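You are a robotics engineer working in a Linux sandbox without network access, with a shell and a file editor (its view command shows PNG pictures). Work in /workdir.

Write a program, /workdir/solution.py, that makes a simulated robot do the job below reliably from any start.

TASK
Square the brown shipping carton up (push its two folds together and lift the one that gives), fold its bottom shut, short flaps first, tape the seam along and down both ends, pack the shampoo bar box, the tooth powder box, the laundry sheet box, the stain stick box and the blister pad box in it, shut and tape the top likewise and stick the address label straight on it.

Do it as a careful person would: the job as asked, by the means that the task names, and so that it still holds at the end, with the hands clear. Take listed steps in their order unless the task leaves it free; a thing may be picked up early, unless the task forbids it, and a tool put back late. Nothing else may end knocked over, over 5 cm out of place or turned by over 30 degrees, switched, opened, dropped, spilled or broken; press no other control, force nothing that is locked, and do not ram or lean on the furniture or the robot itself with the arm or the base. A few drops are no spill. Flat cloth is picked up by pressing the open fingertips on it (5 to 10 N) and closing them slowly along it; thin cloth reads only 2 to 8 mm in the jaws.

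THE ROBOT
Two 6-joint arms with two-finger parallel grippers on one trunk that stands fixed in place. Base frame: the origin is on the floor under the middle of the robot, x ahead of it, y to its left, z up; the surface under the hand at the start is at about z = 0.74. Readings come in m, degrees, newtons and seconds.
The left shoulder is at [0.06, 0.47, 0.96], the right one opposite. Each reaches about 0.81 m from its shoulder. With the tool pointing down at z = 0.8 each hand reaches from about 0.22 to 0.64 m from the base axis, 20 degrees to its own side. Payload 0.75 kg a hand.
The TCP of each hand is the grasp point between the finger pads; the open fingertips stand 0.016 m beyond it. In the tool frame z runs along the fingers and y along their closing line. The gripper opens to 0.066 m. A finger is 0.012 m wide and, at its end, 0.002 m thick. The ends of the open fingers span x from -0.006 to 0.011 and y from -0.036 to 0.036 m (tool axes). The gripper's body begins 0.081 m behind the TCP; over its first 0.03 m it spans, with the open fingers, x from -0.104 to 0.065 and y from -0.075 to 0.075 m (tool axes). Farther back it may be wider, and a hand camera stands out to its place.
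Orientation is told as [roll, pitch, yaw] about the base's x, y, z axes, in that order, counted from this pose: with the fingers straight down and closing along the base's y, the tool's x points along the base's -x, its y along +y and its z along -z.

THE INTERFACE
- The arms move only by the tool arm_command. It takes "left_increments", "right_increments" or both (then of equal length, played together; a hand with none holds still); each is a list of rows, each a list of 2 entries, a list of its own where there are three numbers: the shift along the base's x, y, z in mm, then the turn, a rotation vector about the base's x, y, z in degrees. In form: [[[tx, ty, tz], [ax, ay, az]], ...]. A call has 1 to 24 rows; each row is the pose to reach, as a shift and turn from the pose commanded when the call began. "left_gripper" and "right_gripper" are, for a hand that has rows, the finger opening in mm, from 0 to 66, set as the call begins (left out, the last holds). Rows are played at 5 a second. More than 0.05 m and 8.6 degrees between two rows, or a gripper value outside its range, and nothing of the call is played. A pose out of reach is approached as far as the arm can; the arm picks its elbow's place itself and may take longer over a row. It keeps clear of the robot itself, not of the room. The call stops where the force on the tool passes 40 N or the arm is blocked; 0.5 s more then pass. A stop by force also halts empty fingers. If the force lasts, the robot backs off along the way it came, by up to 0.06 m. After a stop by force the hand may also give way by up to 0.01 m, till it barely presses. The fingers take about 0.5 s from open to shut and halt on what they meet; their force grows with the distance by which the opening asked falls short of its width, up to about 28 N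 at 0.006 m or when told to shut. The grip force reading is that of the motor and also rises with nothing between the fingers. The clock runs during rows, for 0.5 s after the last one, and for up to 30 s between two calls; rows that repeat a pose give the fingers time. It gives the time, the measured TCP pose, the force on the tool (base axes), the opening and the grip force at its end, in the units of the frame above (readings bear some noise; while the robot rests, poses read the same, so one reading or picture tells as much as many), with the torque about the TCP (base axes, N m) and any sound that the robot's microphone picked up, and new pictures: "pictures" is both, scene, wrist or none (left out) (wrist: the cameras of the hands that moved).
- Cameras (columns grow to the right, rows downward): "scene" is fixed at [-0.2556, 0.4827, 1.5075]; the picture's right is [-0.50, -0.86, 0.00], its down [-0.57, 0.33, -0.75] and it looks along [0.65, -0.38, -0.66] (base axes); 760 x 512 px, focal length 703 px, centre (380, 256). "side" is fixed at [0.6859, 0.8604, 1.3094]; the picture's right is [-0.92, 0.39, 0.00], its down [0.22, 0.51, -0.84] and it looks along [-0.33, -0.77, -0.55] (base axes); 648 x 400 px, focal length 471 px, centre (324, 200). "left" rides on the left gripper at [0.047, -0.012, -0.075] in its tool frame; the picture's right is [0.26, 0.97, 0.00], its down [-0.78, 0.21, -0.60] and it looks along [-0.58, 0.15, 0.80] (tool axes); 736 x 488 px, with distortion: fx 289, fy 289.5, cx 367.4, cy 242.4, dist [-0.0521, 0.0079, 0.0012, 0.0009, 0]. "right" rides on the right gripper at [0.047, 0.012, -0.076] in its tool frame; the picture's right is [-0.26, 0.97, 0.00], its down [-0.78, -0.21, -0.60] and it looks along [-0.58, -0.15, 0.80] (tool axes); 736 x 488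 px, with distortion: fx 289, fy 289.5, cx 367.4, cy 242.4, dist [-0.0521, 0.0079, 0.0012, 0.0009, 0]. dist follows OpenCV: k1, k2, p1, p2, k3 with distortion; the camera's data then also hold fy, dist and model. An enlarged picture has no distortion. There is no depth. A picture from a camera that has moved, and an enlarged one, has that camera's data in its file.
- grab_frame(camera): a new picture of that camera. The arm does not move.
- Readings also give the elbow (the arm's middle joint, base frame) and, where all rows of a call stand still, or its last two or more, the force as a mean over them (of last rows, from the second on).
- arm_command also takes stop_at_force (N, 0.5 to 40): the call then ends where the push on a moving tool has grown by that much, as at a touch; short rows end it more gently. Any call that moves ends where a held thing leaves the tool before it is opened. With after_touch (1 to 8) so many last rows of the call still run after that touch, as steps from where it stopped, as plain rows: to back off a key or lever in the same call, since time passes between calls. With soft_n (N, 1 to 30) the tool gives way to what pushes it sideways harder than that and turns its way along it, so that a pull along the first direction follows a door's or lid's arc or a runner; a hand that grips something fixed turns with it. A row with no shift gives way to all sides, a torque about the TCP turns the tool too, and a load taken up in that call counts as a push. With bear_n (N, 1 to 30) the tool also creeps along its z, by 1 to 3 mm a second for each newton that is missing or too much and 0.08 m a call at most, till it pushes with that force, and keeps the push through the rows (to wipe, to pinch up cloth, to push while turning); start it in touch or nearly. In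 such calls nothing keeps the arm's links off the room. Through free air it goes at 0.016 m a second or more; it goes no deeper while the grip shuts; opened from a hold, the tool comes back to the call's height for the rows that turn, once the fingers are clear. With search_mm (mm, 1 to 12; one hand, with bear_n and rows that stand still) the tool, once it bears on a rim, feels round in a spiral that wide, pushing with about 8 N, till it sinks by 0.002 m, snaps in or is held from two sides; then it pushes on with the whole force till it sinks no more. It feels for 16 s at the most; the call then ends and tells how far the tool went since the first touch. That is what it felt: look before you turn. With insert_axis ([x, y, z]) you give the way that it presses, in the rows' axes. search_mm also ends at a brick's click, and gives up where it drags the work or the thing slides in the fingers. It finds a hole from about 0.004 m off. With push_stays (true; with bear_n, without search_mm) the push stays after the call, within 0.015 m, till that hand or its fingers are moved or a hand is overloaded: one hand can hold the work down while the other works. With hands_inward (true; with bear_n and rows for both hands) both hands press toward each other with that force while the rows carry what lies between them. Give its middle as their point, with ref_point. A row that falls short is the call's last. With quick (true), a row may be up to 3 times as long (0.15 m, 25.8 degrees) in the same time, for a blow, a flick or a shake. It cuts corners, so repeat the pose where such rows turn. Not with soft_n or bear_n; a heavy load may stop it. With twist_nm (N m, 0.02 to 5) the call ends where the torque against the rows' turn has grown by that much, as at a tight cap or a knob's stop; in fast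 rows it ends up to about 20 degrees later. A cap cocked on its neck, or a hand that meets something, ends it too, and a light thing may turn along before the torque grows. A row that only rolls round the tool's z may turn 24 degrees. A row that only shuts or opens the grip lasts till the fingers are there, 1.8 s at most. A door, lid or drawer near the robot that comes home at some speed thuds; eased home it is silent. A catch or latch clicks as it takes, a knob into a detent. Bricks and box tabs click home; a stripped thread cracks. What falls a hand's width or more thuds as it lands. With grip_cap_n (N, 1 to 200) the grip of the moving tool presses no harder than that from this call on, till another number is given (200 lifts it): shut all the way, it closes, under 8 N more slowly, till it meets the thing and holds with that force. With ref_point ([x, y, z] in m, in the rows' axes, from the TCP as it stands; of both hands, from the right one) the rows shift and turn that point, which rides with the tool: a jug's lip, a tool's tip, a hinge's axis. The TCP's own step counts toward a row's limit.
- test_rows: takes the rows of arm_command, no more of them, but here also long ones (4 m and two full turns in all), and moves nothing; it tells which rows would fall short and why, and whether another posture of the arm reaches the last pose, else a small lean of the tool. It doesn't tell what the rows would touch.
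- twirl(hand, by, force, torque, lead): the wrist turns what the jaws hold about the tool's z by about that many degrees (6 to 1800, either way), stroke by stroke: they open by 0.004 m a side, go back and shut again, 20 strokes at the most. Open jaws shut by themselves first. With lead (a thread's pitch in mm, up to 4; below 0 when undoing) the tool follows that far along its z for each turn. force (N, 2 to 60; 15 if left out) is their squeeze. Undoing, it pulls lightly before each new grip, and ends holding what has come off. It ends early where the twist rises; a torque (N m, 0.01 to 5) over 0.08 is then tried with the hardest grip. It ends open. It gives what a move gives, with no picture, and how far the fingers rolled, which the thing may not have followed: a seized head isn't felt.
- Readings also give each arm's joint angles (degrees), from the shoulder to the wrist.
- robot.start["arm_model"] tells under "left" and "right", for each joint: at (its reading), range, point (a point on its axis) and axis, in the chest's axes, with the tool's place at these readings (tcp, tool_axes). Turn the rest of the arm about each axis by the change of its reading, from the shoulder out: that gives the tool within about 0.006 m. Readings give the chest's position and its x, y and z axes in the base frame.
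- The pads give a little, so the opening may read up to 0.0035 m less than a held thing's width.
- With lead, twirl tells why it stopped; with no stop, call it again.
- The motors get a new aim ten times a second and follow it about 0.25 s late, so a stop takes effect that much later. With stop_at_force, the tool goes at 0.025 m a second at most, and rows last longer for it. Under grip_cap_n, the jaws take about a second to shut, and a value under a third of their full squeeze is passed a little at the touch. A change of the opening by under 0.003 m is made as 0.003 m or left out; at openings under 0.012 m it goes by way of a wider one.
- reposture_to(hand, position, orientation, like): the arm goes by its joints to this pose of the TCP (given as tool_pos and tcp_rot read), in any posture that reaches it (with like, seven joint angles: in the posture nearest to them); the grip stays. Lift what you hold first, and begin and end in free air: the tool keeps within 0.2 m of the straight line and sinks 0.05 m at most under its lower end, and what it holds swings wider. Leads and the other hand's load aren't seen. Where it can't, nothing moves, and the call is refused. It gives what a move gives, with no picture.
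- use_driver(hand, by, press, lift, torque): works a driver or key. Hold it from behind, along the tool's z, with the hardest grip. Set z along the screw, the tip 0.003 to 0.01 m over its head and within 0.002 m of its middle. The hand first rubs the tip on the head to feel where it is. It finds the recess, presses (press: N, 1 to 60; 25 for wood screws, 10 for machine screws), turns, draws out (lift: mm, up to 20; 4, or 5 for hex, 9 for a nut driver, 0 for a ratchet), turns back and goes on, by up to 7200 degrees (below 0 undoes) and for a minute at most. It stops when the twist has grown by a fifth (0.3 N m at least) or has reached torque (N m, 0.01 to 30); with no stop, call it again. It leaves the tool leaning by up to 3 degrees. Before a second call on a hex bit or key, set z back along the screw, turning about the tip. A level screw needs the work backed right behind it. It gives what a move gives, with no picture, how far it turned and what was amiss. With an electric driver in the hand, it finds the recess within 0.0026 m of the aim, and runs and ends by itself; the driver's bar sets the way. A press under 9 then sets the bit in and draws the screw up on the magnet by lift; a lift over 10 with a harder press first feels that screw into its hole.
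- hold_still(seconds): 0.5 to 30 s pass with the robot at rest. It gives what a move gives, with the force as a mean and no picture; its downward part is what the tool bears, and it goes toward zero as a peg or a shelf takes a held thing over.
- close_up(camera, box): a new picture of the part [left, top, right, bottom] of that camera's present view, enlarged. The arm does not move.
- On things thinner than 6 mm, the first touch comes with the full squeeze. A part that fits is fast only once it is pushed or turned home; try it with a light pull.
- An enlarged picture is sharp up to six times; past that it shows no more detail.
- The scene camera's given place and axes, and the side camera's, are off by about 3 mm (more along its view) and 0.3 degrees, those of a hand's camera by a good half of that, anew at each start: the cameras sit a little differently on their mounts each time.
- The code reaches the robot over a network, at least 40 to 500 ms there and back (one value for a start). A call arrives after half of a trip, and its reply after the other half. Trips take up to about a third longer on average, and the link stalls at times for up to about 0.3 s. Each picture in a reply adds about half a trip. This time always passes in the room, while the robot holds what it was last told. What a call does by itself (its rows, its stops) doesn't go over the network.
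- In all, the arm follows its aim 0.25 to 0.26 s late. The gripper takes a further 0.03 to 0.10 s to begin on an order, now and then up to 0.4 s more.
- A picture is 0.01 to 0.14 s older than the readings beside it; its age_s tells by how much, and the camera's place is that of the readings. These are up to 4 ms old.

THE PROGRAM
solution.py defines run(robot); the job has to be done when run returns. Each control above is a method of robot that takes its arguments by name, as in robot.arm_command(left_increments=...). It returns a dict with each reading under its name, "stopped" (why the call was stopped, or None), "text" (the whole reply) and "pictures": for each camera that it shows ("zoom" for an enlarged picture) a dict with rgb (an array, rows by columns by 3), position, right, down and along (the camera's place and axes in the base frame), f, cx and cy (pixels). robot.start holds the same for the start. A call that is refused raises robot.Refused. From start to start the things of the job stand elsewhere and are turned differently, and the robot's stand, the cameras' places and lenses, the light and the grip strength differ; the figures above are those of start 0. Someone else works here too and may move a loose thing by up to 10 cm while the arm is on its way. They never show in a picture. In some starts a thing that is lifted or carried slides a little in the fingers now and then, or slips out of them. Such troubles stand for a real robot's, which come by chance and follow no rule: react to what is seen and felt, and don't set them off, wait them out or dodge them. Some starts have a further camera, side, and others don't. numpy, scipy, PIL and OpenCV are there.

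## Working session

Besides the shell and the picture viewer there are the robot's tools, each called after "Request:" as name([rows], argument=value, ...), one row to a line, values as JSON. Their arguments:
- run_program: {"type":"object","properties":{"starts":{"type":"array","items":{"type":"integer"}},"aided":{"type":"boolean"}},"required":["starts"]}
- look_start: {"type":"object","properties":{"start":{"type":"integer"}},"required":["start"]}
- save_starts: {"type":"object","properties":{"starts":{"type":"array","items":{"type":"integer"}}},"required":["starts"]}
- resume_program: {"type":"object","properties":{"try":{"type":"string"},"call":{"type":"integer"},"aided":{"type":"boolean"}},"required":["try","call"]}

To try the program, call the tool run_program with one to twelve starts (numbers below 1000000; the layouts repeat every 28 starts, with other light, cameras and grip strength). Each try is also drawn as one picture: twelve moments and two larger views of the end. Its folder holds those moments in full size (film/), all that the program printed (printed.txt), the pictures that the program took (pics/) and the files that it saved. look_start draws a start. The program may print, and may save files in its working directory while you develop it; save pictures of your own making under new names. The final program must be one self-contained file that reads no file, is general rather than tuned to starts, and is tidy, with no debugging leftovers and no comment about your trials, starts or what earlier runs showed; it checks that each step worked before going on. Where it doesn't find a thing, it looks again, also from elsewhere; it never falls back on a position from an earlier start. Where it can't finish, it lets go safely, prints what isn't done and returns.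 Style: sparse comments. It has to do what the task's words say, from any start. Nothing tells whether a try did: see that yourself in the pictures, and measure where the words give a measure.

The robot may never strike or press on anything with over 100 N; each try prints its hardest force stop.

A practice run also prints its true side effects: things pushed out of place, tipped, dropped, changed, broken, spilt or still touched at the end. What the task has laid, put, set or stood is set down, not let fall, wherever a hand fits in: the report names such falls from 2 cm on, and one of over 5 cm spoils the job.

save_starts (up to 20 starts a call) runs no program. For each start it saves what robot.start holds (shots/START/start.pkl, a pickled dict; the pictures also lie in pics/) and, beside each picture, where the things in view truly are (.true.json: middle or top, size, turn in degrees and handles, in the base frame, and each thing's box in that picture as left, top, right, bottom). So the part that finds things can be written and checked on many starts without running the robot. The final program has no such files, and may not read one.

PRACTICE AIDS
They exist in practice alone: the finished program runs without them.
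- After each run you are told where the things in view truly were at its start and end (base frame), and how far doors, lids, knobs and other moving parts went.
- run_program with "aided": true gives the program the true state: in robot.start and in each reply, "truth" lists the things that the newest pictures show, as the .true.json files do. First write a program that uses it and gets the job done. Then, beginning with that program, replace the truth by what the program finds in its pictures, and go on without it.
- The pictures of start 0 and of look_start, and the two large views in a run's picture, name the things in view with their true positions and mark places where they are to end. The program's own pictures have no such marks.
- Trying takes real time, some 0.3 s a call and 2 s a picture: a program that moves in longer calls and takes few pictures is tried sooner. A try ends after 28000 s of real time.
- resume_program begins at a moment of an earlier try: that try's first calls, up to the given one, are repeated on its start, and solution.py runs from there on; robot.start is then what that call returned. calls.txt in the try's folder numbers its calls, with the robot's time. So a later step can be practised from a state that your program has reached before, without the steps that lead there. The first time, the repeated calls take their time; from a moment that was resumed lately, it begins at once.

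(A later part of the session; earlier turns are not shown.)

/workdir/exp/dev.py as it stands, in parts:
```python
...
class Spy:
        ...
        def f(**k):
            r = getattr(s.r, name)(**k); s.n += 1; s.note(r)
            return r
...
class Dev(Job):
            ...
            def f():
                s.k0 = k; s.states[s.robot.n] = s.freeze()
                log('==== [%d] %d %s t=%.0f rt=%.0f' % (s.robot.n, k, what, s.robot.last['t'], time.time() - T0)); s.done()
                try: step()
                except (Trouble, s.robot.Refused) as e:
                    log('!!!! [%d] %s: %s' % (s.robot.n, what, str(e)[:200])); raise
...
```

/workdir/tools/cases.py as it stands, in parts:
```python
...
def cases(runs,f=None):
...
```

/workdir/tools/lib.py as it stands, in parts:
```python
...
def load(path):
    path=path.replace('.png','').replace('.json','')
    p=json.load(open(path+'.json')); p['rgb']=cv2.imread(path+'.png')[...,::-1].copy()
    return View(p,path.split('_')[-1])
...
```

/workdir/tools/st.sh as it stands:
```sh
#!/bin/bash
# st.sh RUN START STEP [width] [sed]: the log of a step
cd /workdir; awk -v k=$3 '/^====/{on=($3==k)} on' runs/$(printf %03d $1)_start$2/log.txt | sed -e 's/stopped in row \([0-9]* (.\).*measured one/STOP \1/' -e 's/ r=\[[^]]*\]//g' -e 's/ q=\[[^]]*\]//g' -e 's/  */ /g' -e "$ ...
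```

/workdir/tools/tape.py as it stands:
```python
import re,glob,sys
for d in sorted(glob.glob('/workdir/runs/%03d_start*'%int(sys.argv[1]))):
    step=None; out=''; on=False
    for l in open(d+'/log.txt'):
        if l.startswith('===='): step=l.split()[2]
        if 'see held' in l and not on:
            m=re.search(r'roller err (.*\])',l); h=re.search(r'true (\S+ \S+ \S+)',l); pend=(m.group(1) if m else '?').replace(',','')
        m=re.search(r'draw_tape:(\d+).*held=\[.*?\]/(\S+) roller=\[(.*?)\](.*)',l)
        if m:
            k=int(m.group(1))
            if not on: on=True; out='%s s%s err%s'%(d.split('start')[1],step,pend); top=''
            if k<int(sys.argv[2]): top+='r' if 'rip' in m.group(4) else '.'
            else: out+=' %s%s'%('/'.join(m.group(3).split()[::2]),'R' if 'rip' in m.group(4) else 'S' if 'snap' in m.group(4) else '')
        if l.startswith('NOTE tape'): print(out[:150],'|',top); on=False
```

```bash
cd /workdir; cat exp/dev.py; cat build.sh tools/sub.py tools/lib.py tools/ckpt.py
```

```text
import json, pickle, time, sys, base64, copy, traceback
from scipy.optimize import least_squares
T0 = time.time()
LOG = open('log.txt', 'w')
HELP, UNTIL, STATES = True, None, {}
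def log(*a):
    print(*a, file=LOG, flush=True)
np.set_printoptions(precision=4, suppress=True, linewidth=200)
def r1(v, k=1): return np.round(np.array(v) * k, 1).tolist()
def r0(v, k=1): return np.round(np.array(v) * k).astype(int).tolist()
def caller():
    f = sys._getframe(2)
    while f.f_code.co_name in ('move', 'both', 'swing', 'settle', 'feel', 'unwind', 'carry_gun', '<lambda>', 'watch'): f = f.f_back
    return '%s:%d' % (f.f_code.co_name, f.f_lineno - f.f_code.co_firstlineno)
class Spy:
    def __init__(s, robot): s.r = robot; s.start = robot.start; s.Refused = robot.Refused; s.n = 0; s.truth = {}; s.age = {}; s.last = robot.start; s.note(robot.start)
    def note(s, r):
        for t in r.get('truth') or []:
            k = t['name'].replace('brown shipping carton', 'C').strip(); s.truth[k] = t; s.age[k] = s.n
        if 'left_tool_pos' in r: s.last = r
    def __getattr__(s, name):
        def f(**k):
            r = getattr(s.r, name)(**k); s.n += 1; s.note(r)
            return r
        return f
class Dev(Job):
    def __init__(s, robot):
        spy = Spy(robot)
        if STATES:
            spy.start = dict(robot.start, pictures={c: spy.grab_frame(camera=c)['pictures'][c] for c in ('scene', 'side')})
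        super().__init__(spy); s.truth = s.robot.truth; s.states = {}; s.err = vec(0, 0, 0); s.cases = []; s.k0 = 0
        for name in ('find_flat', 'find_carton', 'find_box', 'find_gun', 'find_label', 'calibrate', 'find_held_gun'): globals()[name] = s.checked(name, globals()[name])
        plain = share_of
        def logged(views, block, *colours):
            got = plain(views, block, *colours); who = sys._getframe(1).f_code.co_name
            if who in ('still_there', 'take_gun', 'stick_label'): log('  share', who, '%.2f' % got)
            return got
        globals()['share_of'] = logged
        if STATES: s.thaw(STATES[min(STATES, key=lambda k: norm(s.fixed['scene'].pose.p - k))])
    def freeze(s):
        arms = {h: {k: v for k, v in vars(a).items() if k not in ('chain', 'told', 'q', 'width', 'force')} for h, a in s.arms.items()}
        own = {k: v for k, v in vars(s).items() if k not in ('robot', 'arms', 'left', 'right', 'fixed', 'states', 'cases', 'truth', 'bare', 'last_view')}
        def plain(v):
            if isinstance(v, (Pose, Block, Carton)): return (type(v).__name__, plain(vars(v)))
            if isinstance(v, np.ndarray): return ('arr', v.tolist())
            if isinstance(v, dict): return {k: plain(x) for k, x in v.items()}
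            if isinstance(v, (list, tuple)): return [plain(x) for x in v]
            return v.item() if isinstance(v, np.generic) else v
        bare = base64.b64encode(np.packbits(s.bare)).decode() if hasattr(s, 'bare') else None
        return plain(dict(arms=arms, own=own, n=s.robot.n, truth=s.truth, bare=bare, cam=s.fixed['scene'].pose.p))
    def thaw(s, state):
        def back(v):
            if isinstance(v, tuple):
                if v[0] == 'arr': return np.array(v[1])
                o = object.__new__(globals()[v[0]]); vars(o).update(back(v[1])); return o
            if isinstance(v, dict): return {k: back(x) for k, x in v.items()}
            return [back(x) for x in v] if isinstance(v, list) else v
        state = back(state)
        for h, a in s.arms.items(): vars(a).update(state['arms'][h])
        vars(s).update(state['own']); s.robot.n += state['n']
        if state['bare']: s.bare = np.unpackbits(np.frombuffer(base64.b64decode(state['bare']), np.uint8))[:len(Plan.XS) * len(Plan.YS)].reshape(len(Plan.XS), -1) > 0
        for k, v in state['truth'].items(): s.truth.setdefault(k, v); s.robot.age.setdefault(k, 0)
    def steps(s):
        all = super().steps()
        def wrapped(k, what, step):
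            def f():
                s.k0 = k; s.states[s.robot.n] = s.freeze()
                log('==== [%d] %d %s t=%.0f rt=%.0f' % (s.robot.n, k, what, s.robot.last['t'], time.time() - T0)); s.done()
                try: step()
                except (Trouble, s.robot.Refused) as e:
                    log('!!!! [%d] %s: %s' % (s.robot.n, what, str(e)[:200])); raise
            return f
        return [(what, wrapped(k, what, step)) for k, (what, step) in enumerate(all)][s.k0:UNTIL]
    def show(s, tag='', hands=HANDS):
        r = s.robot.last
        out = '[%d] %s %s' % (s.robot.n, tag, r.get('stopped') or '')
        for h in hands:
            a = s.arms[h]; p = a.pose
            out += ' | %s %s d=%s r=%s F=%s w=%.1f q=%s' % (h[0], r0(p.p, 1000), r1(-a.lag, 1000), r1(rotvec(p.R @ a.goal.R.T)), r0(r[h + '_ft_force']), a.width * 1000, r0(a.q))
        out += ' # ' + s.state()
        if s.right.cargo == 'gun': out += s.t_roller()
        extra = [l for l in r['text'].split('\n') if l and not l.startswith(('left_', 'right_', 'chest', 't:', 'stop', 'truth')) and 'joints allow' not in l]
        if extra: out += ' || ' + ' | '.join(extra)[:200]
        log(out.replace(', ', ' '))
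    def move(s, left=None, right=None, **k):
        try: return super().move(left, right, **k)
        finally: s.show(caller(), [h for h, p in zip(HANDS, (left, right)) if p is not None or h in (k.get('grip') or {}) or h in (k.get('push') or {})])
    def is_packed(s, name):
        got = super().is_packed(name); v = s.last_view; t = s.truth.get(name + ' box'); C = s.carton.pose
        floor = C @ grid(np.arange(-0.115, 0.116, 0.003), np.arange(-0.08, 0.081, 0.003), [-0.01])
        p = t and C.inv() @ (np.array(t['centre']) + s.err); want = bool(t and abs(p[0]) < 0.12 and abs(p[1]) < 0.085)
        log('  packed', name, got, np.bincount(v.kinds_at(floor), minlength=12).tolist(), t and (r0(p, 1000), t['yaw'], t.get('tilt')), 'BAD' * bool(got != want))
        return want if HELP and t else got
    def draw_tape(s, taped):
        before = s.rips; silent = super().draw_tape(taped); log('NOTE tape silent', silent, 'rips', s.rips - before)
        return silent
    def pull_in(s, arm, name, far):
        log('NOTE pull', name, arm.name, r0(s.boxes[name].pose.p, 1000), r0(far, 1000)); super().pull_in(arm, name, far)
    def recover(s, before):
        log('==== [%d] %d recover t=%.0f rt=%.0f' % (s.robot.n, s.k0, s.robot.last['t'], time.time() - T0)); s.look(hands=())
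        try: super().recover(before)
        except (Trouble, s.robot.Refused) as e:
            log('!!!! [%d] recover: %s' % (s.robot.n, str(e)[:200])); raise
    def picture(s, *a, **k):
        v = super().picture(*a, **k); v.n = s.robot.n; s.last_view = v
        return v
    def state(s):
        T = s.truth; end = 'top' if s.k0 > 12 else 'bottom'
        out = 'f=' + '/'.join('%.0f' % T['C %s %s flap' % (k, end)]['now'] if 'C %s %s flap' % (k, end) in T else '?' for k in ('front', 'right', 'back', 'left'))
        if 'C left wall' in T: out += ' c=%.0f' % T['C left wall']['now']
        if 'C' in T: t = T['C']; out += ' C=%s/%d/%d' % (r0(t['centre'], 1000), t['yaw'], t.get('tilt', 0))
        return out
    def true_flat(s):
        th = s.truth
        if 'C' in th and s.robot.age['C'] >= s.robot.n - 6 or 'C left wall' not in th: t = th['C']; F = level(*t['centre'][:2], 0.74, t['yaw'])
        else: t = th['C left wall']; R = rot(Z, heading(t['axis']) + 90); F = Pose(vec(*t['centre'][:2], 0.74) + 0.035 * R[:, 0], R)
        return F @ Pose((0.085, 0, 0))
    def true_carton(s, guess):
        T = {k: t for k, t in s.truth.items() if s.robot.age[k] > s.robot.n - 4}; names = ['front', 'right', 'back', 'left']
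        th = next((t['now'] if 'back' not in k else 180 - t['now'] for k, t in T.items() if k.endswith('wall')), s.truth['C left wall']['now'])
        best = None
        for S in (np.eye(3), rot(Z, 180), rot(X, 180), rot(Y, 180)):
            def make(x): return Carton(Pose(guess.pose.p + x[:3], from_rotvec(x[3:]) @ guess.pose.R @ S), th)
            def res(x):
                c, out = make(x), []
                for k, n in enumerate(names):
                    t = T.get('C' if k == 0 else 'C %s wall' % n)
                    if t: out += list(c.hinge(k) @ vec(0, CARD / 2, -(HALF_SHORT if k % 2 else HALF_LONG)) - t['centre'])
                    for end, w in ((1, 'bottom'), (-1, 'top')):
                        t = T.get('C %s %s flap' % (n, w))
                        if t: out += list(c.hinge(k, end) @ Pose((0, CARD / 2, 0), rot(X, t['now'])) @ vec(0, 0, FLAP / 2) - t['centre'])
                return np.r_[out, x[3:] * 1e-4]
            f = least_squares(res, np.zeros(6), x_scale=[.001] * 3 + [1] * 3, max_nfev=8)
            if best is None or f.cost < best[0].cost: best = f, make(f.x), S
        f, c, S = best
        ang = {e: [s.truth.get('C %s %s flap' % (n, w), {'now': 0})['now'] for n in names] for e, w in ((1, 'bottom'), (-1, 'top'))}
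        order = [(0, -1, 0), (1, 0, 0), (0, 1, 0), (-1, 0, 0)]
        perm = [order.index(tuple(np.rint(S @ o).astype(int))) for o in order]; e = int(round(S[2, 2]))
        return Carton(Pose(c.pose.p, c.pose.R @ S), th if e > 0 else 180 - th, np.array(ang[e])[perm], np.array(ang[-e])[perm])
    def checked(s, name, f):
        def g(views, *a, **k):
            t0 = time.process_time(); got = f(views, *a, **k); dt = time.process_time() - t0
            want, what, T = None, name, s.truth
            if not T: log('  see', name, 'none' if not got else ''); s.keep(name, views, a, k, None); return got
            if name == 'calibrate':
                F = s.true_flat(); s.err = (got[0].p - F.p)
                log('  cal', r1(s.err, 1000), r1(got[0].yaw - F.yaw), 'share %.2f' % got[3], [r1(o) for o in got[1].values()]); s.keep(name, views, (None, a[1]), k, F)
                return got
            if name == 'find_held_gun':
                want = s.true_held(); s.keep(name, views, a, k, want)
                tell = lambda H: '%s/%.0f/%.0f' % (r0(H.p, 1000), np.degrees(np.arctan2(-H.R[0, 0], H.R[2, 0])), np.degrees(np.arcsin(H.R[1, 0])))
                e = got and want and a[0].R @ (got @ ROLLER - want @ ROLLER)
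                log('  see held', got and tell(got), 'true', want and tell(want), 'roller err', got and want and r0(e, 1000), '%.1fs' % dt)
                return want if HELP and want and (not got or norm(e) > 0.015) else got
            if name == 'find_flat': want = s.true_flat()
            if name == 'find_carton': want = s.true_carton(a[0])
            if name == 'find_gun' and 'red tape gun' in T: t = T['red tape gun']; want = level(*t['centre'], t['yaw'])
            if name == 'find_label' and 'address label' in T: t = T['address label']; want = level(*t['centre'], t['yaw'] + 90)
            if name == 'find_box':
                what = k.get('name') or a[0]; t = T.get(what + ' box'); near = a[1] if len(a) > 1 else None
                if t: want = Block(level(*t['centre'], t['yaw'] + (180 if near and abs(wrap(t['yaw'] - near.pose.yaw)) > 90 else 0)), BOXES[what][1])
            s.keep(name, views, a[:2], k, want)
            if want is None: log('  see', what, 'no truth', bool(got)); return got
            want = copy.copy(want); P = lambda o: getattr(o, 'pose', o)
            if isinstance(want, Pose): want = want.moved(s.err)
            else: want.pose = want.pose.moved(s.err)
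            out = '  see %s %s/%.0f ' % (what, r0(P(want).p, 1000), P(want).yaw); bad = not got
            if got:
                d, turn = P(got).p - P(want).p, wrap(P(got).yaw - P(want).yaw, 180 if name == 'find_box' else 360)
                out += 'err %s/%.1f' % (r1(d, 1000), turn); bad = norm(d) > 0.015 or abs(turn) > 8
                if name == 'find_carton': out += ' corner %.0f(%.0f) flaps %s(%s)' % (got.corner, want.corner, r0(got.upper), r0(want.upper))
            log(out, 'BAD' if got and bad else 'NONE' if bad else '', '%.1fs' % dt)
            return want if bad and HELP and (name != 'find_carton' or norm(rotvec(want.pose.R.T @ a[0].pose.R) * (abs(a[0].pose.R[2]) < 0.5)) < 15) else got
        return g
    def keep(s, name, views, a, k, want):
        def plain(v):
            if isinstance(v, (Pose, Block, Carton)): return (type(v).__name__, {k: plain(x) for k, x in vars(v).items()})
            if isinstance(v, dict): return {k: plain(x) for k, x in v.items()}
            return [plain(x) for x in v] if isinstance(v, (list, tuple)) else v
        meta = [{k: plain(x) for k, x in vars(v).items() if k in ('n', 'name', 'pose', 'slack', 'table', 'hidden', 'q', 'mount')} for v in views]
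        s.cases.append(dict(f=name, step=s.k0, views=meta, a=plain(a), k=plain(k), want=plain(want), err=s.err, truth=dict(s.truth)))
    def done(s):
        pickle.dump(s.states, open('states.pkl', 'wb')); pickle.dump(s.cases, open('cases.pkl', 'wb'))
    def t_roller(s):
        g = s.truth.get('red tape gun')
        if not g or s.robot.age['red tape gun'] < s.robot.n or not s.carton: return ''
        H = s.true_held(); L = s.carton.pose.inv() @ s.right.pose @ H
        return ' held=%s/%.0f/%.0f roller=%s' % (r0(H.p, 1000), np.degrees(np.arctan2(-H.R[0, 0], H.R[2, 0])), np.degrees(np.arcsin(H.R[1, 0])), r0(L @ ROLLER - TOP * Z, 1000))
    def true_held(s):
        g = s.truth.get('red tape gun')
        if not g or s.robot.age['red tape gun'] < s.robot.n - 4: return None
        P = s.right.pose; c = P.inv() @ (np.array(g['centre']) + s.err); a = P.R.T @ unit(np.array(g['centre']) - g['handles'][0])
        dip, side = np.degrees(np.arctan2(-a[0], a[2])), np.degrees(np.arcsin(a[1])) - 9.9
        return Pose(c, aim(toward(0, dip), Y).T @ rot(Z, side))
def run(robot):
    d = Dev(robot)
    try: d.work()
    except Exception: log(traceback.format_exc()); print('CRASH')
    finally: d.states[d.robot.n] = d.freeze(); d.done(); log('end', d.robot.n, d.robot.last['t'], time.time() - T0)
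#!/bin/bash
# usage: build.sh exp/file.py  (dev build)
cd /workdir; for f in src/*.py exp/dev.py "$@"; do cat $f; echo; echo; done > solution.py; python3 -m py_compile solution.py
def sub(p,*pairs):
    p='/workdir/'+p; s=open(p).read()
    for a,b in zip(pairs[::2],pairs[1::2]):
        assert s.count(a)==1,(p,s.count(a),a)
        s=s.replace(a,b)
    open(p,'w').write(s)
def between(p,a,b,new):
    p='/workdir/'+p; s=open(p).read(); i=s.index(a); j=s.index(b,i) if b else len(s)
    open(p,'w').write(s[:i]+new+s[j:])
import sys,pickle,json,glob,os,time,numpy as np
for f in sorted(glob.glob('/workdir/src/*.py')):
    if os.path.basename(f)[0]<=os.environ.get('UPTO','z'): exec(compile(open(f).read(),f,'exec'))
np.set_printoptions(precision=2,suppress=True,linewidth=220)
PAL=np.array([(170,200,210),(255,255,255),(40,90,150),(0,140,255),(0,0,255),(0,255,255),(0,200,0),(200,200,0),(255,0,0),(255,0,255),(30,30,30),(90,90,90)],np.uint8)
def load(path):
    path=path.replace('.png','').replace('.json','')
    p=json.load(open(path+'.json')); p['rgb']=cv2.imread(path+'.png')[...,::-1].copy()
    return View(p,path.split('_')[-1])
def draw(v,blocks,img=None,col=(0,0,255),scale=1):
    if img is None: img=cv2.resize(v.rgb[...,::-1],None,fx=scale,fy=scale,interpolation=cv2.INTER_CUBIC)
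    for b in blocks:
        c=b.corners()
        if v.depth(c).min()<0.01: continue
        px=np.round(((v.project(c)+0.5)*scale-0.5)*16).astype(np.int32)
        for a in range(8):
            for bit in(1,2,4):
                if not a&bit: cv2.line(img,tuple(px[a].tolist()),tuple(px[a+bit].tolist()),col,1,cv2.LINE_AA,4)
    return img
def tile(imgs,cols,path='/workdir/view/m.png',scale=1):
    if scale!=1: imgs=[cv2.resize(i,None,fx=scale,fy=scale,interpolation=cv2.INTER_AREA) for i in imgs]
    h=max(i.shape[0] for i in imgs); w=max(i.shape[1] for i in imgs); rows=-(-len(imgs)//cols)
    out=np.zeros((rows*h,cols*w,3),np.uint8)
    for k,i in enumerate(imgs): out[k//cols*h:k//cols*h+i.shape[0],k%cols*w:k%cols*w+i.shape[1]]=i
    cv2.imwrite(path,out)
IDS=sorted(int(x) for x in os.listdir('/workdir/shots'))
def truth(n):
    th={}
    for m in IDS:
        if m%28==n%28:
            for f in glob.glob(f'/workdir/shots/{m}/pics/*.true.json'):
                for t in json.load(open(f))['things']: th[t['name'].replace('brown shipping carton','C').strip()]=t
    return th
def start(n): return pickle.load(open(f'/workdir/shots/{n}/start.pkl','rb'))
def start_views(n,cams=('scene','side')):
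    out=[]
    for k in cams:
        v=View(start(n)['pictures'][k],k); v.table=table_colour([v]); v.slack=5 if k in('scene','side') else 20; out.append(v)
    return out
def flat_from(th):
    if 'C' in th: t=th['C']; return Pose([*t['centre'][:2],0.74],rot(Z,t['yaw']))
    t=th['C left wall']; R=rot(Z,heading(t['axis'])+90); return Pose(vec(*t['centre'][:2],0.74)+0.035*R[:,0],R)
def flat_of(n): return flat_from(truth(n))
"""ckpt.py RUN START CALL [...] -> exp/state.py"""
import sys,pickle,glob
a=list(map(int,sys.argv[1:])); out={}
for r,s,c in zip(a[::3],a[1::3],a[2::3]):
    d=glob.glob('/workdir/runs/%03d_start%d*'%(r,s))[0]
    st=pickle.load(open(d+'/states.pkl','rb'))
    k=max(n for n in st if n<=c); x=st[k]; x['n']=c; out[tuple(x['cam'][1])]=x; print(d,k)
open('/workdir/exp/state.py','w').write('STATES = %r\n'%out)
```

```bash
cd /workdir; sed -i "s/step=None; out=''; on=False/step=None; out=''; on=False; pend='?'/" tools/tape.py; python tools/tape.py 65 24 | cut -c1-220; grep -h "NOTE tape" runs/065_*/log.txt | sort | uniq -c
```

```text
31 s8 err? 136/-10 133/-11R 133/-34R 132/-53R 156/-57 194/42S | ..r.rrrrrr.
31 s10 err[-13 -9 -3] 131/5 117/11 114/13 115/18 116/22 115/29 110/12 108/10 109/9 107/9 104/11 106/10 104/11 104/10 101/11 102/12 151/-67 187/49 | ..r.rrrrrr.
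31 s21 err[-2 -8 2] 136/5 124/6 122/8 121/15 121/20 121/26 117/9 114/11 114/11 111/9 111/10 111/9 109/10 107/12 104/11 107/11 157/-69 197/47 | ...r.....rrr.rr.
31 s23 err[-2 -8 2] 133/4 124/9 119/10 117/13 117/17 118/24 114/11 111/10 109/11 107/11 105/11 107/9 105/12 103/11 100/10 105/10 156/-74 193/44 | ..r.rrrrrr.
36 s8 err? 145/-16 133/-15R 133/-31 134/-40R 134/-52 133/-60 134/-45 133/-55R 162/-58 198/42S | ..r.rrrr.r.....
36 s10 err[-4 -8 2] 139/-7 134/-10R 136/-35R 135/-55R 160/-58 193/45S | ..r.rrrrrr.
36 s21 err[-3 -6 0] 138/-7 133/-8R 133/-34R 133/-55R 159/-57 193/45S | ...r.rrrrrr.
36 s23 err[-3 -6 1] 135/-3 124/8R 107/11 105/9 102/12 103/9 101/11R 157/-56 190/46 | ...r.rrrrrr.
39 s8 err? 133/-2 124/7R 112/9 109/10 107/10 108/10 106/11 106/11 102/11 103/11 155/-62 194/45 | ...r.rrrrrr.
39 s10 err[2 -7 1] 134/-1 124/7 121/9 117/13 118/16 118/25 114/10 111/9 109/10 108/10 106/11 106/9 104/10 103/11 101/10 102/12 158/-74 194/45 | ...r.rrrrrr.
39 s21 err[0 -8 0] 138/-5 134/-5R 133/-30R 133/-50R 159/-52 190/53S | ...r.rrrrrr.
39 s23 err[2 -8 0] 139/-9 135/-12R 135/-37R 136/-59R 160/-60 191/50S | ..r.rrrrrr.
40 s8 err? 142/-10 135/-7R 135/-28 134/-39R 134/-52 134/-60 134/-52 134/-61R 164/-68 204/40S | ..r.rrrrrr.
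40 s10 err[-1 -10 3] 142/-7 128/4 128/4 125/8 124/13 124/19 120/10 116/9 114/11 111/12 110/12 112/10 109/11 108/12 106/13 108/10 162/-75 200/42 | ..r.rrrrrr.
40 s21 err[8 18 9] 144/-10 139/-10 140/-14R 140/-36 141/-46R 140/-57 139/-67R 165/-70 201/44S | ...r.rrrrrr.
40 s23 err[5 4 4] 144/-9 137/-8 137/-8 137/-7 133/2 132/8 127/7 128/6 128/7 128/5 128/5 129/6 128/6 129/5 128/7 129/4 171/-84 206/41 | ..r.rrrrrr.
42 s8 err? 134/2 124/7 118/9 115/12 117/16 116/23 111/11 109/10 110/10 108/9 105/9 107/9 105/11 105/10 99/10 103/10 157/-73 195/45 | ...r.rrrrrr.
42 s10 err[-6 -9 -3] 137/-6 135/-6R 135/-36 135/-46 135/-35 135/-44R 135/-60 135/-70 135/-56 134/-62 161/-67 201/40S | ...r.rrrrrr.
42 s21 err[-9 -9 -3] 137/-1 126/4 126/4 123/7 122/12 122/18 117/10 113/10 112/10 108/11 108/11 108/11 107/12 106/10 102/11 105/12 157/-78 196/42 | ...r.rrrrrr.
42 s23 err[8 -5 2] 137/-3 133/0R 127/5 128/5 114/10 113/12 112/10 111/10 108/12 111/10 161/-64 198/45 | ...r.rrrrrr.
43 s8 err? 134/-11 132/-11R 132/-37R 133/-59R 157/-61 191/44S | ...r.rrrrrr.
43 s10 err[3 -4 -1] 135/2 123/10 122/10 120/14 120/19 120/26 117/12 113/10 113/11 110/11 109/10 109/12 108/11 106/11 104/10 107/11 156/-76 193/46 | ...r.rrrrrr.
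43 s21 err[10 0 -4] 135/0 131/3 132/2 116/11 118/13 117/21 114/10 110/11 109/12 107/10 105/11 106/13 104/11 103/13 101/11 103/13 157/-81 195/38 | ...r.rrrrrr.
43 s23 err[6 0 -2] 136/2 130/6 119/10 117/12 118/16 118/22 112/11 110/11 110/11 107/12 105/11 105/13 103/12R 161/-72R 194/45 | ...r.rrrrrr.
46 s8 err? 138/-5 130/0R 132/-22R 132/-44 132/-51R 156/-55 191/55S | ...r.rrrrrr.
46 s10 err[-5 -7 -1] 137/-2 127/6 127/4 124/8 124/13 123/22 120/11 117/11 115/12 111/12 111/10 113/11 111/12 110/12 106/12 108/13 160/-77 199/42S | ...r..rrrrr.
46 s21 err[4 -5 2] 140/-10 135/-10 136/-11 135/-11 133/-1 128/4 126/4 126/7 126/5 126/5 123/7 113/11 110/12 108/9 105/11 108/11 160/-85R 202/30 | ...r.rrrrrr.
46 s23 err[12 -3 4] 135/1 125/5 124/6 120/11 119/16 120/21 118/10 113/10 113/10 109/9 108/9 109/11 107/9 105/11 103/12 105/12 156/-78 196/41 | ..r.rrrrrr.
48 s8 err? 131/3 121/9 118/10 118/14 118/20 118/26 115/10 112/11 111/12 109/10 108/11 109/11 109/11 107/10 105/11 107/10 152/-69 190/48 | ...r.rrrrrr.
48 s10 err[28 -12 7] 133/3 126/9 123/10 121/14 120/20 121/23 118/10 114/11 114/10 111/11 111/10 111/10 110/10 108/11 106/11 108/10 154/-70 191/46 | ..r.rrrrrr.
48 s21 err[22 -10 6] 134/-1 126/4 122/8 117/12 117/17 117/24 113/11 109/10 108/10 104/11 105/10 106/11 102/10 100/10 98/12 100/11 155/-71 194/44 | ...r.rrrrrr.
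48 s23 err[20 -10 6] 134/-1 127/4 126/7 117/9 116/17 117/20 112/10 109/9 107/11 104/10 104/11 105/10 101/11 99/10R 158/-81R 192/44 | ..r.rrrrrr.
50 s8 err? 132/4 121/11 118/11 119/15 118/21 119/24 115/11 112/10 112/9 111/12 110/10 109/10 108/11 107/11 105/9 107/11 154/-70 193/43 | ...r.rrrrrr.
50 s10 err[16 -1 5] 135/0 127/6 122/11 120/12 121/18 122/23 117/11 114/12 113/10 111/12 110/11 111/12 111/9 109/11 106/11 108/12 156/-74 193/44 | ...r.rrrrrr.
50 s21 err[-7 -2 -2] 136/-2 131/3 131/3 118/9 118/13 118/21 114/10 112/10 111/10 109/10 108/10 108/11 106/9 105/11 101/11 104/10 156/-76 193/42 | ...r.rrrrrr.
50 s23 err[-6 -4 -2] 135/2 123/9 120/9 119/12 118/17 119/21 113/12 112/10 112/9 108/10 108/11 109/10 106/11 105/11 103/11R 155/-63 192/45 | ...r.rrrrrr.
51 s8 err? 132/1 127/4 123/9 119/10 119/16 119/21 113/12 111/11 111/10 109/11 109/10 109/10 107/9 106/9 102/11 105/10 155/-71 192/47 | ...r.rrrrrr.
51 s10 err[-9 -7 -3] 132/3 126/6 119/10 118/14 119/19 119/21 115/10 112/11 112/11 109/11 108/12 108/10 107/10 105/10 103/11 104/10 154/-70 191/46 | ...r.rrrrr.r.
51 s21 err[-9 -6 -3] 133/1 125/4 125/4 116/10 116/15 115/23 111/9 107/11 106/11 104/9 103/11 103/11 100/10 99/10 97/9R 155/-63R 192/43 | ...r.rrrrrr.
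51 s23 err[-8 -5 -4] 134/2 128/5 127/6 119/12 120/16 120/22 113/10 109/11 109/10 105/12 105/12 106/11 102/10 100/11R 161/-79 193/47 | ..r..rr.....r.r.
      9 NOTE tape silent 0 rips 10
      3 NOTE tape silent 1 rips 9
      3 NOTE tape silent 2 rips 8
      3 NOTE tape silent 2 rips 9
      2 NOTE tape silent 3 rips 6
     18 NOTE tape silent 3 rips 7
      1 NOTE tape silent 3 rips 8
      1 NOTE tape silent 4 rips 6
```

```bash
cd /workdir; tools/st.sh 65 31 21 230 | grep -v "^  see find" | head -70
```

```text
==== [533] 21 tape the top's first half t=923 rt=3461
[534] see_gun:1 | r [363 -364 989] d=[-1.2 0.7 0.4] F=[1 0 -3] w=66.0 
 see find_gun [465, -349, 769]/10 err [0.7, -0.0, 0.0]/-0.7 0.8s
[538] take_gun:5 | r [394 -379 861] d=[-0.6 0.7 0.9] F=[-4 -2 1] w=60.1 
[539] take_gun:6 | r [393 -379 825] d=[-1.6 0.7 -0.2] F=[1 1 3] w=60.1 
[540] take_gun:7 | r [395 -379 826] d=[0.6 0.3 0.6] F=[-5 -1 1] w=60.1 
 share take_gun 0.92
[542] take_gun:10 | r [395 -381 779] d=[0.8 -1.5 -1.2] F=[0 -1 3] w=60.1 
[543] take_gun:11 | r [395 -381 779] d=[1.2 -1.4 -1.4] F=[0 2 5] w=21.8 
[544] take_gun:17 | r [547 -355 966] d=[-2.0 -0.5 -3.7] F=[-9 -2 -6] w=21.8  held=[-30 14 81]/22/1 roller=[391 292 -60]
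[545] take_gun:19 | r [519 -358 1048] d=[-0.9 0.6 -1.9] F=[2 1 -9] w=21.8  held=[-28 14 82]/20/1 roller=[391 260 18]
[546] draw_tape:12 | r [396 -246 1090] d=[-0.2 -1.3 0.6] F=[9 0 -2] w=21.8  held=[-26 19 79]/19/1 roller=[99 50 92]
[547] see_grip:3 | r [396 -245 1090] d=[-0.3 -1.1 0.8] F=[7 1 -2] w=21.8  held=[-26 19 79]/19/1 roller=[98 51 93]
 see held [-27, 15, 83]/21/-1 true [-26, 19, 79]/19/1 roller err [4, -6, -9] 0.2s
[551] draw_tape:14 | r [397 -153 1029] d=[-1.0 0.3 -1.8] F=[0 0 0] w=21.8  held=[-25 19 79]/19/1 roller=[-1 -6 33]
[552] draw_tape:15 | r [399 -153 1031] d=[0.7 0.3 0.4] F=[-6 -2 -5] w=21.8  held=[-25 19 78]/19/1 roller=[-2 -3 36]
[553] draw_tape:17 | r [400 -155 1007] d=[1.7 -1.1 3.9] F=[1 0 5] w=21.8  held=[-24 14 79]/19/1 roller=[1 -4 9] || heard: rip
[554] draw_tape:20 | r [400 -155 1006] d=[1.8 -1.1 3.4] F=[1 0 4] w=21.8  held=[-23 15 79]/19/1 roller=[0 -4 10]
[555] draw_tape:22 | r [400 -172 1006] d=[0.7 1.4 2.6] F=[8 4 -2] w=21.8  held=[-24 15 79]/19/2 roller=[15 -7 11]
[556] draw_tape:22 | r [400 -176 1002] d=[0.5 0.9 3.3] F=[2 1 4] w=21.8  held=[-23 17 79]/18/2 roller=[17 -7 10]
[557] draw_tape:22 | r [412 -168 1003] d=[0.8 0.6 4.3] F=[-8 -3 1] w=21.8  held=[-24 16 80]/18/2 roller=[10 5 9]
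[558] draw_tape:22 | r [391 -174 1002] d=[3.8 0.4 5.3] F=[9 2 0] w=21.8  held=[-24 17 79]/19/2 roller=[15 -11 10]
[559] draw_tape:22 | r [400 -193 1004] d=[0.5 0.9 1.2] F=[-8 -1 -1] w=21.8  held=[-24 17 79]/19/2 roller=[35 -5 10] || heard: rip
[560] draw_tape:22 | r [401 -214 1004] d=[0.6 -0.2 1.1] F=[8 3 -2] w=21.8  held=[-24 17 79]/19/3 roller=[55 -5 11] || heard: rip
[561] draw_tape:22 | r [402 -233 1004] d=[0.9 0.2 0.9] F=[7 3 -2] w=21.8  held=[-24 17 79]/19/3 roller=[75 -5 11] || heard: rip
[562] draw_tape:22 | r [403 -253 1004] d=[0.8 0.7 0.8] F=[9 3 -3] w=21.8  held=[-23 16 79]/19/3 roller=[95 -5 11]
[563] draw_tape:22 | r [403 -255 1002] d=[1.0 2.0 3.1] F=[-2 1 4] w=21.8  held=[-23 17 79]/18/3 roller=[95 -6 11] || heard: rip
[564] draw_tape:22 | r [403 -276 1004] d=[0.8 -2.3 0.7] F=[7 0 -2] w=21.8  held=[-24 16 79]/18/2 roller=[120 -7 9] || heard: rip
[565] draw_tape:23 | r [405 -277 1032] d=[2.1 -1.8 0.9] F=[3 0 -8] w=21.8  held=[-26 18 79]/19/1 roller=[123 -1 35]
[566] draw_tape:24 | r [405 -335 924] d=[0.5 -0.0 2.3] F=[6 0 -8] w=21.8  held=[-26 17 79]/19/1 roller=[136 -2 5]
[567] draw_tape:26 | r [401 -324 924] d=[-3.3 11.3 2.3] F=[2 0 -7] w=21.8  held=[-27 18 79]/20/1 roller=[124 -10 6]
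[568] draw_tape:28 | r [401 -322 925] d=[-3.5 11.1 2.8] F=[4 -1 -8] w=21.8  held=[-27 18 78]/20/1 roller=[122 -9 8]
[569] draw_tape:28 | r [401 -322 930] d=[-3.6 11.3 1.8] F=[4 -1 -9] w=21.8  held=[-26 19 79]/19/1 roller=[121 -12 15]
[570] draw_tape:28 | r [400 -321 935] d=[-3.9 11.6 1.0] F=[3 0 -10] w=21.8  held=[-27 18 79]/20/1 roller=[121 -11 20]
[571] draw_tape:28 | r [401 -321 942] d=[-3.3 12.3 2.3] F=[0 -1 -10] w=21.8  held=[-27 18 78]/20/1 roller=[121 -9 26]
[572] draw_tape:28 | r [401 -317 925] d=[-3.3 11.6 3.0] F=[-1 -1 1] w=21.8  held=[-27 18 78]/20/1 roller=[117 -9 9]
[573] draw_tape:28 | r [402 -317 916] d=[-2.5 12.3 6.0] F=[-7 -1 3] w=21.8  held=[-26 21 78]/19/2 roller=[114 -9 11]
[574] draw_tape:31 | r [404 -321 898] d=[0.0 11.9 7.9] F=[-5 0 4] w=22.4  held=[-25 26 77]/19/7 roller=[114 -7 11]
[575] draw_tape:31 | r [405 -319 894] d=[1.0 12.1 11.1] F=[-6 -2 8] w=22.4  held=[-24 26 77]/18/7 roller=[111 -8 9]
[576] draw_tape:31 | r [410 -316 905] d=[-1.8 12.4 4.4] F=[0 0 -7] w=22.4  held=[-24 25 78]/18/6 roller=[111 -6 10]
[577] draw_tape:31 | r [397 -319 899] d=[1.1 10.3 8.5] F=[7 -1 -3] w=22.4  held=[-25 25 78]/19/6 roller=[111 -11 9]
[578] draw_tape:31 | r [404 -319 886] d=[-0.2 14.2 15.7] F=[-7 -1 13] w=23.1  held=[-25 27 77]/19/8 roller=[109 -5 10]
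[579] draw_tape:31 | r [406 -317 880] d=[1.9 13.7 16.6] F=[-7 -1 13] w=24.8  held=[-25 30 77]/19/9 roller=[107 -3 12]
[580] draw_tape:31 | r [412 -314 892] d=[-0.5 14.8 11.6] F=[0 0 0] w=22.8  held=[-25 27 78]/19/8 roller=[104 1 11]
[581] draw_tape:31 | r [400 -318 887] d=[4.2 11.7 17.2] F=[7 0 3] w=22.8  held=[-25 27 78]/19/8 roller=[107 -5 11]
[582] draw_tape:32 | r [398 -350 871] d=[1.4 -0.9 0.9] F=[-5 1 -1] w=22.8  held=[-24 9 83]/18/-5 roller=[157 -15 -69]
[583] draw_tape:33 | r [406 -356 1041] d=[0.7 -1.1 1.3] F=[2 0 -8] w=22.4  held=[-25 9 83]/18/-5 roller=[197 -7 47]
NOTE tape silent 4 rips 6
[584] leave_seam:1 | l [388 107 860] d=[0.6 1.3 -0.8] F=[0 0 -5] w=49.5  held=[-25 10 82]/18/-5 roller=[196 -7 49]
[585] leave_seam:2 | l [388 107 937] d=[0.8 1.5 -3.2] F=[1 -1 -6] w=49.5  held=[-25 9 83]/18/-5 roller=[197 -7 48]
[586] put_gun:2 | r [520 -351 1052] d=[-2.0 1.1 -0.8] F=[1 0 -1] w=21.8  held=[-17 14 88]/11/0 roller=[398 180 -20] || heard: snap
[587] see_grip:3 | r [520 -352 1051] d=[-1.9 0.9 -1.3] F=[-2 -1 -2] w=21.8  held=[-17 14 87]/11/0 roller=[400 180 -19]
 see held [-13, 13, 89]/11/-3 true [-16, 14, 88]/11/-0 roller err [-2, -8, 2] 0.3s
[591] put_gun:5 | r [550 -347 988] d=[-1.2 0.9 -1.6] F=[2 0 -2] w=21.8  held=[-18 14 88]/12/0 roller=[390 248 -70]
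[592] put_gun:6 | r [552 -347 991] d=[0.8 0.3 1.2] F=[-10 -2 -6] w=21.8  held=[-17 14 88]/11/0 roller=[392 248 -68]
[593] put_gun:8 | r [550 -349 972] d=[-1.0 -1.2 -1.1] F=[0 1 -1] w=21.8  held=[-16 14 89]/11/0 roller=[395 244 -88]
[594] put_gun:9 | r [399 -373 818] d=[2.4 -0.0 2.2] F=[0 -1 2] w=21.8  held=[-69 15 43]/66/1 roller=[396 217 -80]
[595] put_gun:11 | r [392 -375 786] d=[2.4 -0.3 0.7] F=[3 0 2] w=21.8  held=[-73 15 33]/74/0 roller=[397 213 -79]
[596] put_gun:12 | r [391 -374 784] d=[1.1 0.4 -0.4] F=[0 1 3] w=59.7  held=[-72 13 34]/76/2 roller=[394 213 -78]
[597] put_gun:14 | r [390 -374 865] d=[0.9 0.7 0.6] F=[0 -1 -4] w=59.7 
[598] see_carton:2 | l [330 295 1001] d=[1.2 -1.0 -1.2] F=[7 0 -2] w=65.7 | r [331 -264 1006] d=[2.0 0.4 3.5] F=[1 1 -4] w=65.7 
 see find_carton [388, 18, 792]/-88 err [0.5, 0.9, 0.5]/-0.3 corner 90(90) flaps [91, 90, 92, 90]([90, 90, 90, 90]) 0.2s
```

```bash
cd /workdir; ls runs/065_start36 runs/065_start36/film; python - <<'E'
import pickle
c=pickle.load(open('/workdir/runs/065_start36/cases.pkl','rb'))
T=c[-1]['truth']
for k,v in T.items(): print(k,{a:b for a,b in v.items() if a not in('name','box')})
E
ls runs/065_start36/pics | tail -12
```

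```text
runs/065_start36:
calls.txt
cases.pkl
film
film.png
log.txt
pics
printed.txt
solution.py
states.pkl

runs/065_start36/film:
00_0s.png
01_44s.png
02_88s.png
03_124s.png
04_197s.png
05_306s.png
06_468s.png
07_569s.png
08_661s.png
09_749s.png
10_923s.png
11_1123s.png
C {'centre': [0.468, 0.03, 0.792], 'size': [0.24, 0.101, 0.004], 'yaw': -85.0, 'tilt': 90, 'foot_top_z': [0.742, 0.843]}
shampoo bar box {'centre': [0.42, -0.041, 0.764], 'size': [0.07, 0.05, 0.034], 'yaw': -87.0, 'tilt': 0, 'foot_top_z': [0.747, 0.781]}
C inside {'top': [0.381, 0.023, 0.748], 'size': [0.228, 0.158], 'yaw': -85.0}
tooth powder box {'centre': [0.346, -0.047, 0.765], 'size': [0.07, 0.045, 0.036], 'yaw': -89.0, 'tilt': 0, 'foot_top_z': [0.747, 0.783]}
laundry sheet box {'centre': [0.375, 0.021, 0.795], 'size': [0.1, 0.052, 0.03], 'yaw': -63.0, 'tilt': 2, 'foot_top_z': [0.779, 0.812]}
stain stick box {'centre': [0.425, -0.031, 0.763], 'size': [0.095, 0.034, 0.032], 'yaw': 97.0, 'tilt': 0, 'foot_top_z': [0.747, 0.779]}
blister pad box {'centre': [0.353, -0.042, 0.76], 'size': [0.08, 0.048, 0.026], 'yaw': -86.0, 'tilt': 0, 'foot_top_z': [0.747, 0.773]}
address label {'centre': [0.338, 0.021, 0.845], 'size': [0.076, 0.114, 0.0], 'yaw': 5.0, 'tilt': 0, 'foot_top_z': [0.844, 0.846]}
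C back bottom flap {'centre': [0.338, 0.021, 0.742], 'handles': [[0.375, -0.015, 0.742]], 'moves': 'turns', 'axis': [0.08, -1.0, 0.0], 'pivot': [0.294, 0.017, 0.742], 'now': 90.0, 'shut_open': [90.0, 0.0]}
C right bottom flap {'centre': [0.388, -0.055, 0.745], 'handles': [[0.413, -0.018, 0.745]], 'moves': 'turns', 'axis': [1.0, 0.07, 0.0], 'pivot': [0.391, -0.098, 0.746], 'now': 89.7, 'shut_open': [90.0, 0.0]}
C back wall {'centre': [0.294, 0.017, 0.792], 'moves': 'turns', 'axis': [0.0, 0.0, -1.0], 'pivot': [0.306, -0.102, 0.792], 'now': 89.5, 'shut_open': [90.0, 0.0]}
C right wall {'centre': [0.391, -0.098, 0.792], 'moves': 'turns', 'axis': [0.0, 0.0, -1.0], 'pivot': [0.476, -0.09, 0.792], 'now': 90.5, 'shut_open': [90.0, 0.0]}
C back top flap {'centre': [0.338, 0.021, 0.843], 'handles': [[0.372, 0.024, 0.843]], 'moves': 'turns', 'axis': [-0.08, 1.0, 0.0], 'pivot': [0.294, 0.017, 0.843], 'now': 90.2, 'shut_open': [90.0, 0.0]}
C right top flap {'centre': [0.388, -0.055, 0.839], 'handles': [[0.386, -0.02, 0.839]], 'moves': 'turns', 'axis': [-1.0, -0.07, 0.0], 'pivot': [0.391, -0.098, 0.839], 'now': 89.9, 'shut_open': [90.0, 0.0]}
C front bottom flap {'centre': [0.425, 0.027, 0.742], 'handles': [[0.387, 0.063, 0.742]], 'moves': 'turns', 'axis': [-0.08, 1.0, 0.0], 'pivot': [0.468, 0.03, 0.742], 'now': 90.0, 'shut_open': [90.0, 0.0]}
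C left bottom flap {'centre': [0.375, 0.104, 0.745], 'handles': [[0.35, 0.067, 0.745]], 'moves': 'turns', 'axis': [-1.0, -0.08, 0.0], 'pivot': [0.371, 0.147, 0.746], 'now': 89.7, 'shut_open': [90.0, 0.0]}
C left wall {'centre': [0.371, 0.145, 0.792], 'moves': 'turns', 'axis': [0.0, 0.0, -1.0], 'pivot': [0.286, 0.137, 0.792], 'now': 90.5, 'shut_open': [90.0, 0.0]}
red tape gun {'centre': [0.469, -0.244, 0.769], 'size': [0.307, 0.125, 0.058], 'yaw': -2.0, 'tilt': 0, 'foot_top_z': [0.74, 0.798], 'handles': [[0.375, -0.258, 0.769]]}
label feeder {'centre': [0.495, -0.417, 0.777], 'size': [0.12, 0.118, 0.075], 'yaw': -109.0, 'tilt': 0, 'foot_top_z': [0.74, 0.815]}
C left top flap {'centre': [0.374, 0.102, 0.839], 'handles': [[0.377, 0.067, 0.839]], 'moves': 'turns', 'axis': [1.0, 0.07, 0.0], 'pivot': [0.371, 0.145, 0.839], 'now': 89.9, 'shut_open': [90.0, 0.0]}
C front top flap {'centre': [0.425, 0.027, 0.843], 'handles': [[0.39, 0.024, 0.843]], 'moves': 'turns', 'axis': [0.08, -1.0, 0.0], 'pivot': [0.468, 0.03, 0.843], 'now': 90.2, 'shut_open': [90.0, 0.0]}
carton leaflet {'centre': [0.831, 0.076, 0.873], 'size': [0.42, 0.193, 0.265], 'yaw': -82.0, 'tilt': 0, 'foot_top_z': [0.74, 1.005]}
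737_left.json
737_left.png
738_right.json
738_right.png
739_zoom.json
739_zoom.png
740_zoom.json
740_zoom.png
741_left.json
741_left.png
742_right.json
742_right.png
```

View /workdir/runs/065_start36/film.png

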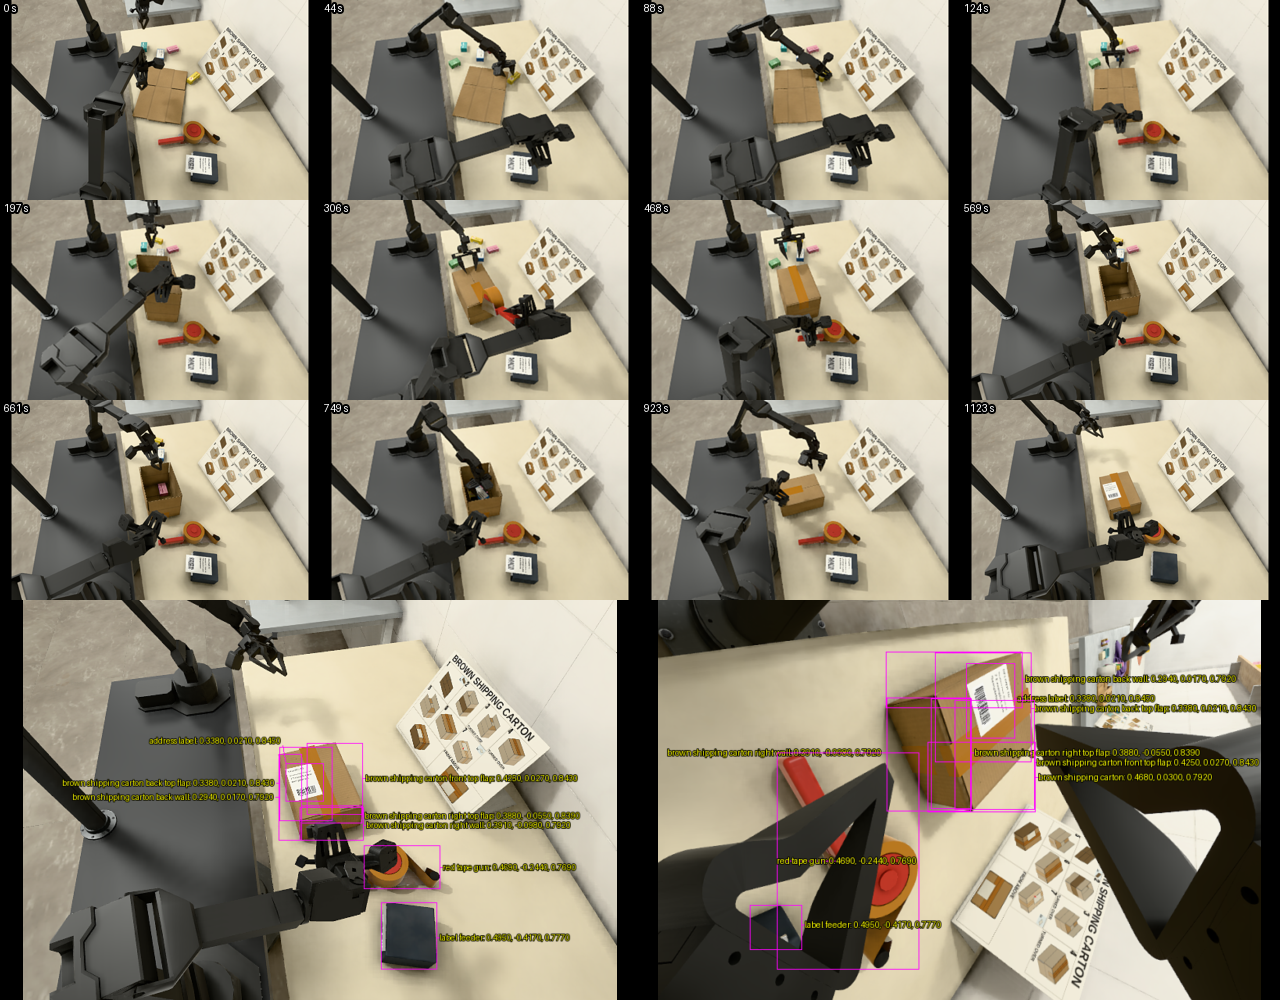

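```bash
cd /workdir; ls runs/065_start36/pics | sed -n '1,400p' | grep png | awk -F_ '$1>=570 && $1<=742' | tr '\n' ' '; grep -n "====" runs/065_start36/log.txt | tail -8
```

```text
570_zoom.png 571_zoom.png 572_right.png 595_zoom.png 596_zoom.png 597_right.png 606_zoom.png 607_zoom.png 608_left.png 609_right.png 617_zoom.png 618_zoom.png 619_left.png 620_right.png 626_zoom.png 627_zoom.png 628_left.png 629_right.png 634_zoom.png 635_zoom.png 636_right.png 640_right.png 648_zoom.png 649_zoom.png 650_right.png 398:==== [438] 17 pack the laundry sheet box t=711 rt=2674
424:==== [468] 18 fold the top's short flaps t=757 rt=2859
432:==== [478] 19 bend the top's long flaps in t=775 rt=2934
446:==== [495] 20 shut the top t=806 rt=3058
455:==== [506] 21 tape the top's first half t=825 rt=3139
501:==== [559] 22 turn the carton t=907 rt=3531
514:==== [578] 23 tape the top's second half t=944 rt=3650
566:==== [637] 24 stick the label on t=1038 rt=4077
```

```bash
cd /workdir; ls runs/065_start36/pics | grep png | tail -40 | tr '\n' ' '; python - <<'E'
import cv2,numpy as np,glob
d='/workdir/runs/065_start36/pics/'
fs=sorted(glob.glob(d+'*.png'),key=lambda f:int(f.split('/')[-1].split('_')[0]))
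sel=[f for f in fs if f.endswith(('left.png','right.png'))][-2:]+[f for f in fs if f.endswith('zoom.png')][-2:]
print(sel)
ims=[cv2.resize(cv2.imread(f),(736,488)) for f in sel]
cv2.imwrite('/workdir/view/m.png',np.vstack([np.hstack(ims[:2]),np.hstack(ims[2:])]))
E
```

```text
595_zoom.png 596_zoom.png 597_right.png 606_zoom.png 607_zoom.png 608_left.png 609_right.png 617_zoom.png 618_zoom.png 619_left.png 620_right.png 626_zoom.png 627_zoom.png 628_left.png 629_right.png 634_zoom.png 635_zoom.png 636_right.png 640_right.png 648_zoom.png 649_zoom.png 650_right.png 675_zoom.png 676_zoom.png 677_right.png 687_zoom.png 688_zoom.png 689_left.png 690_right.png 692_zoom.png 693_zoom.png 694_right.png 735_zoom.png 736_zoom.png 737_left.png 738_right.png 739_zoom.png 740_zoom.png 741_left.png 742_right.png ['/workdir/runs/065_start36/pics/741_left.png', '/workdir/runs/065_start36/pics/742_right.png', '/workdir/runs/065_start36/pics/739_zoom.png', '/workdir/runs/065_start36/pics/740_zoom.png']
```

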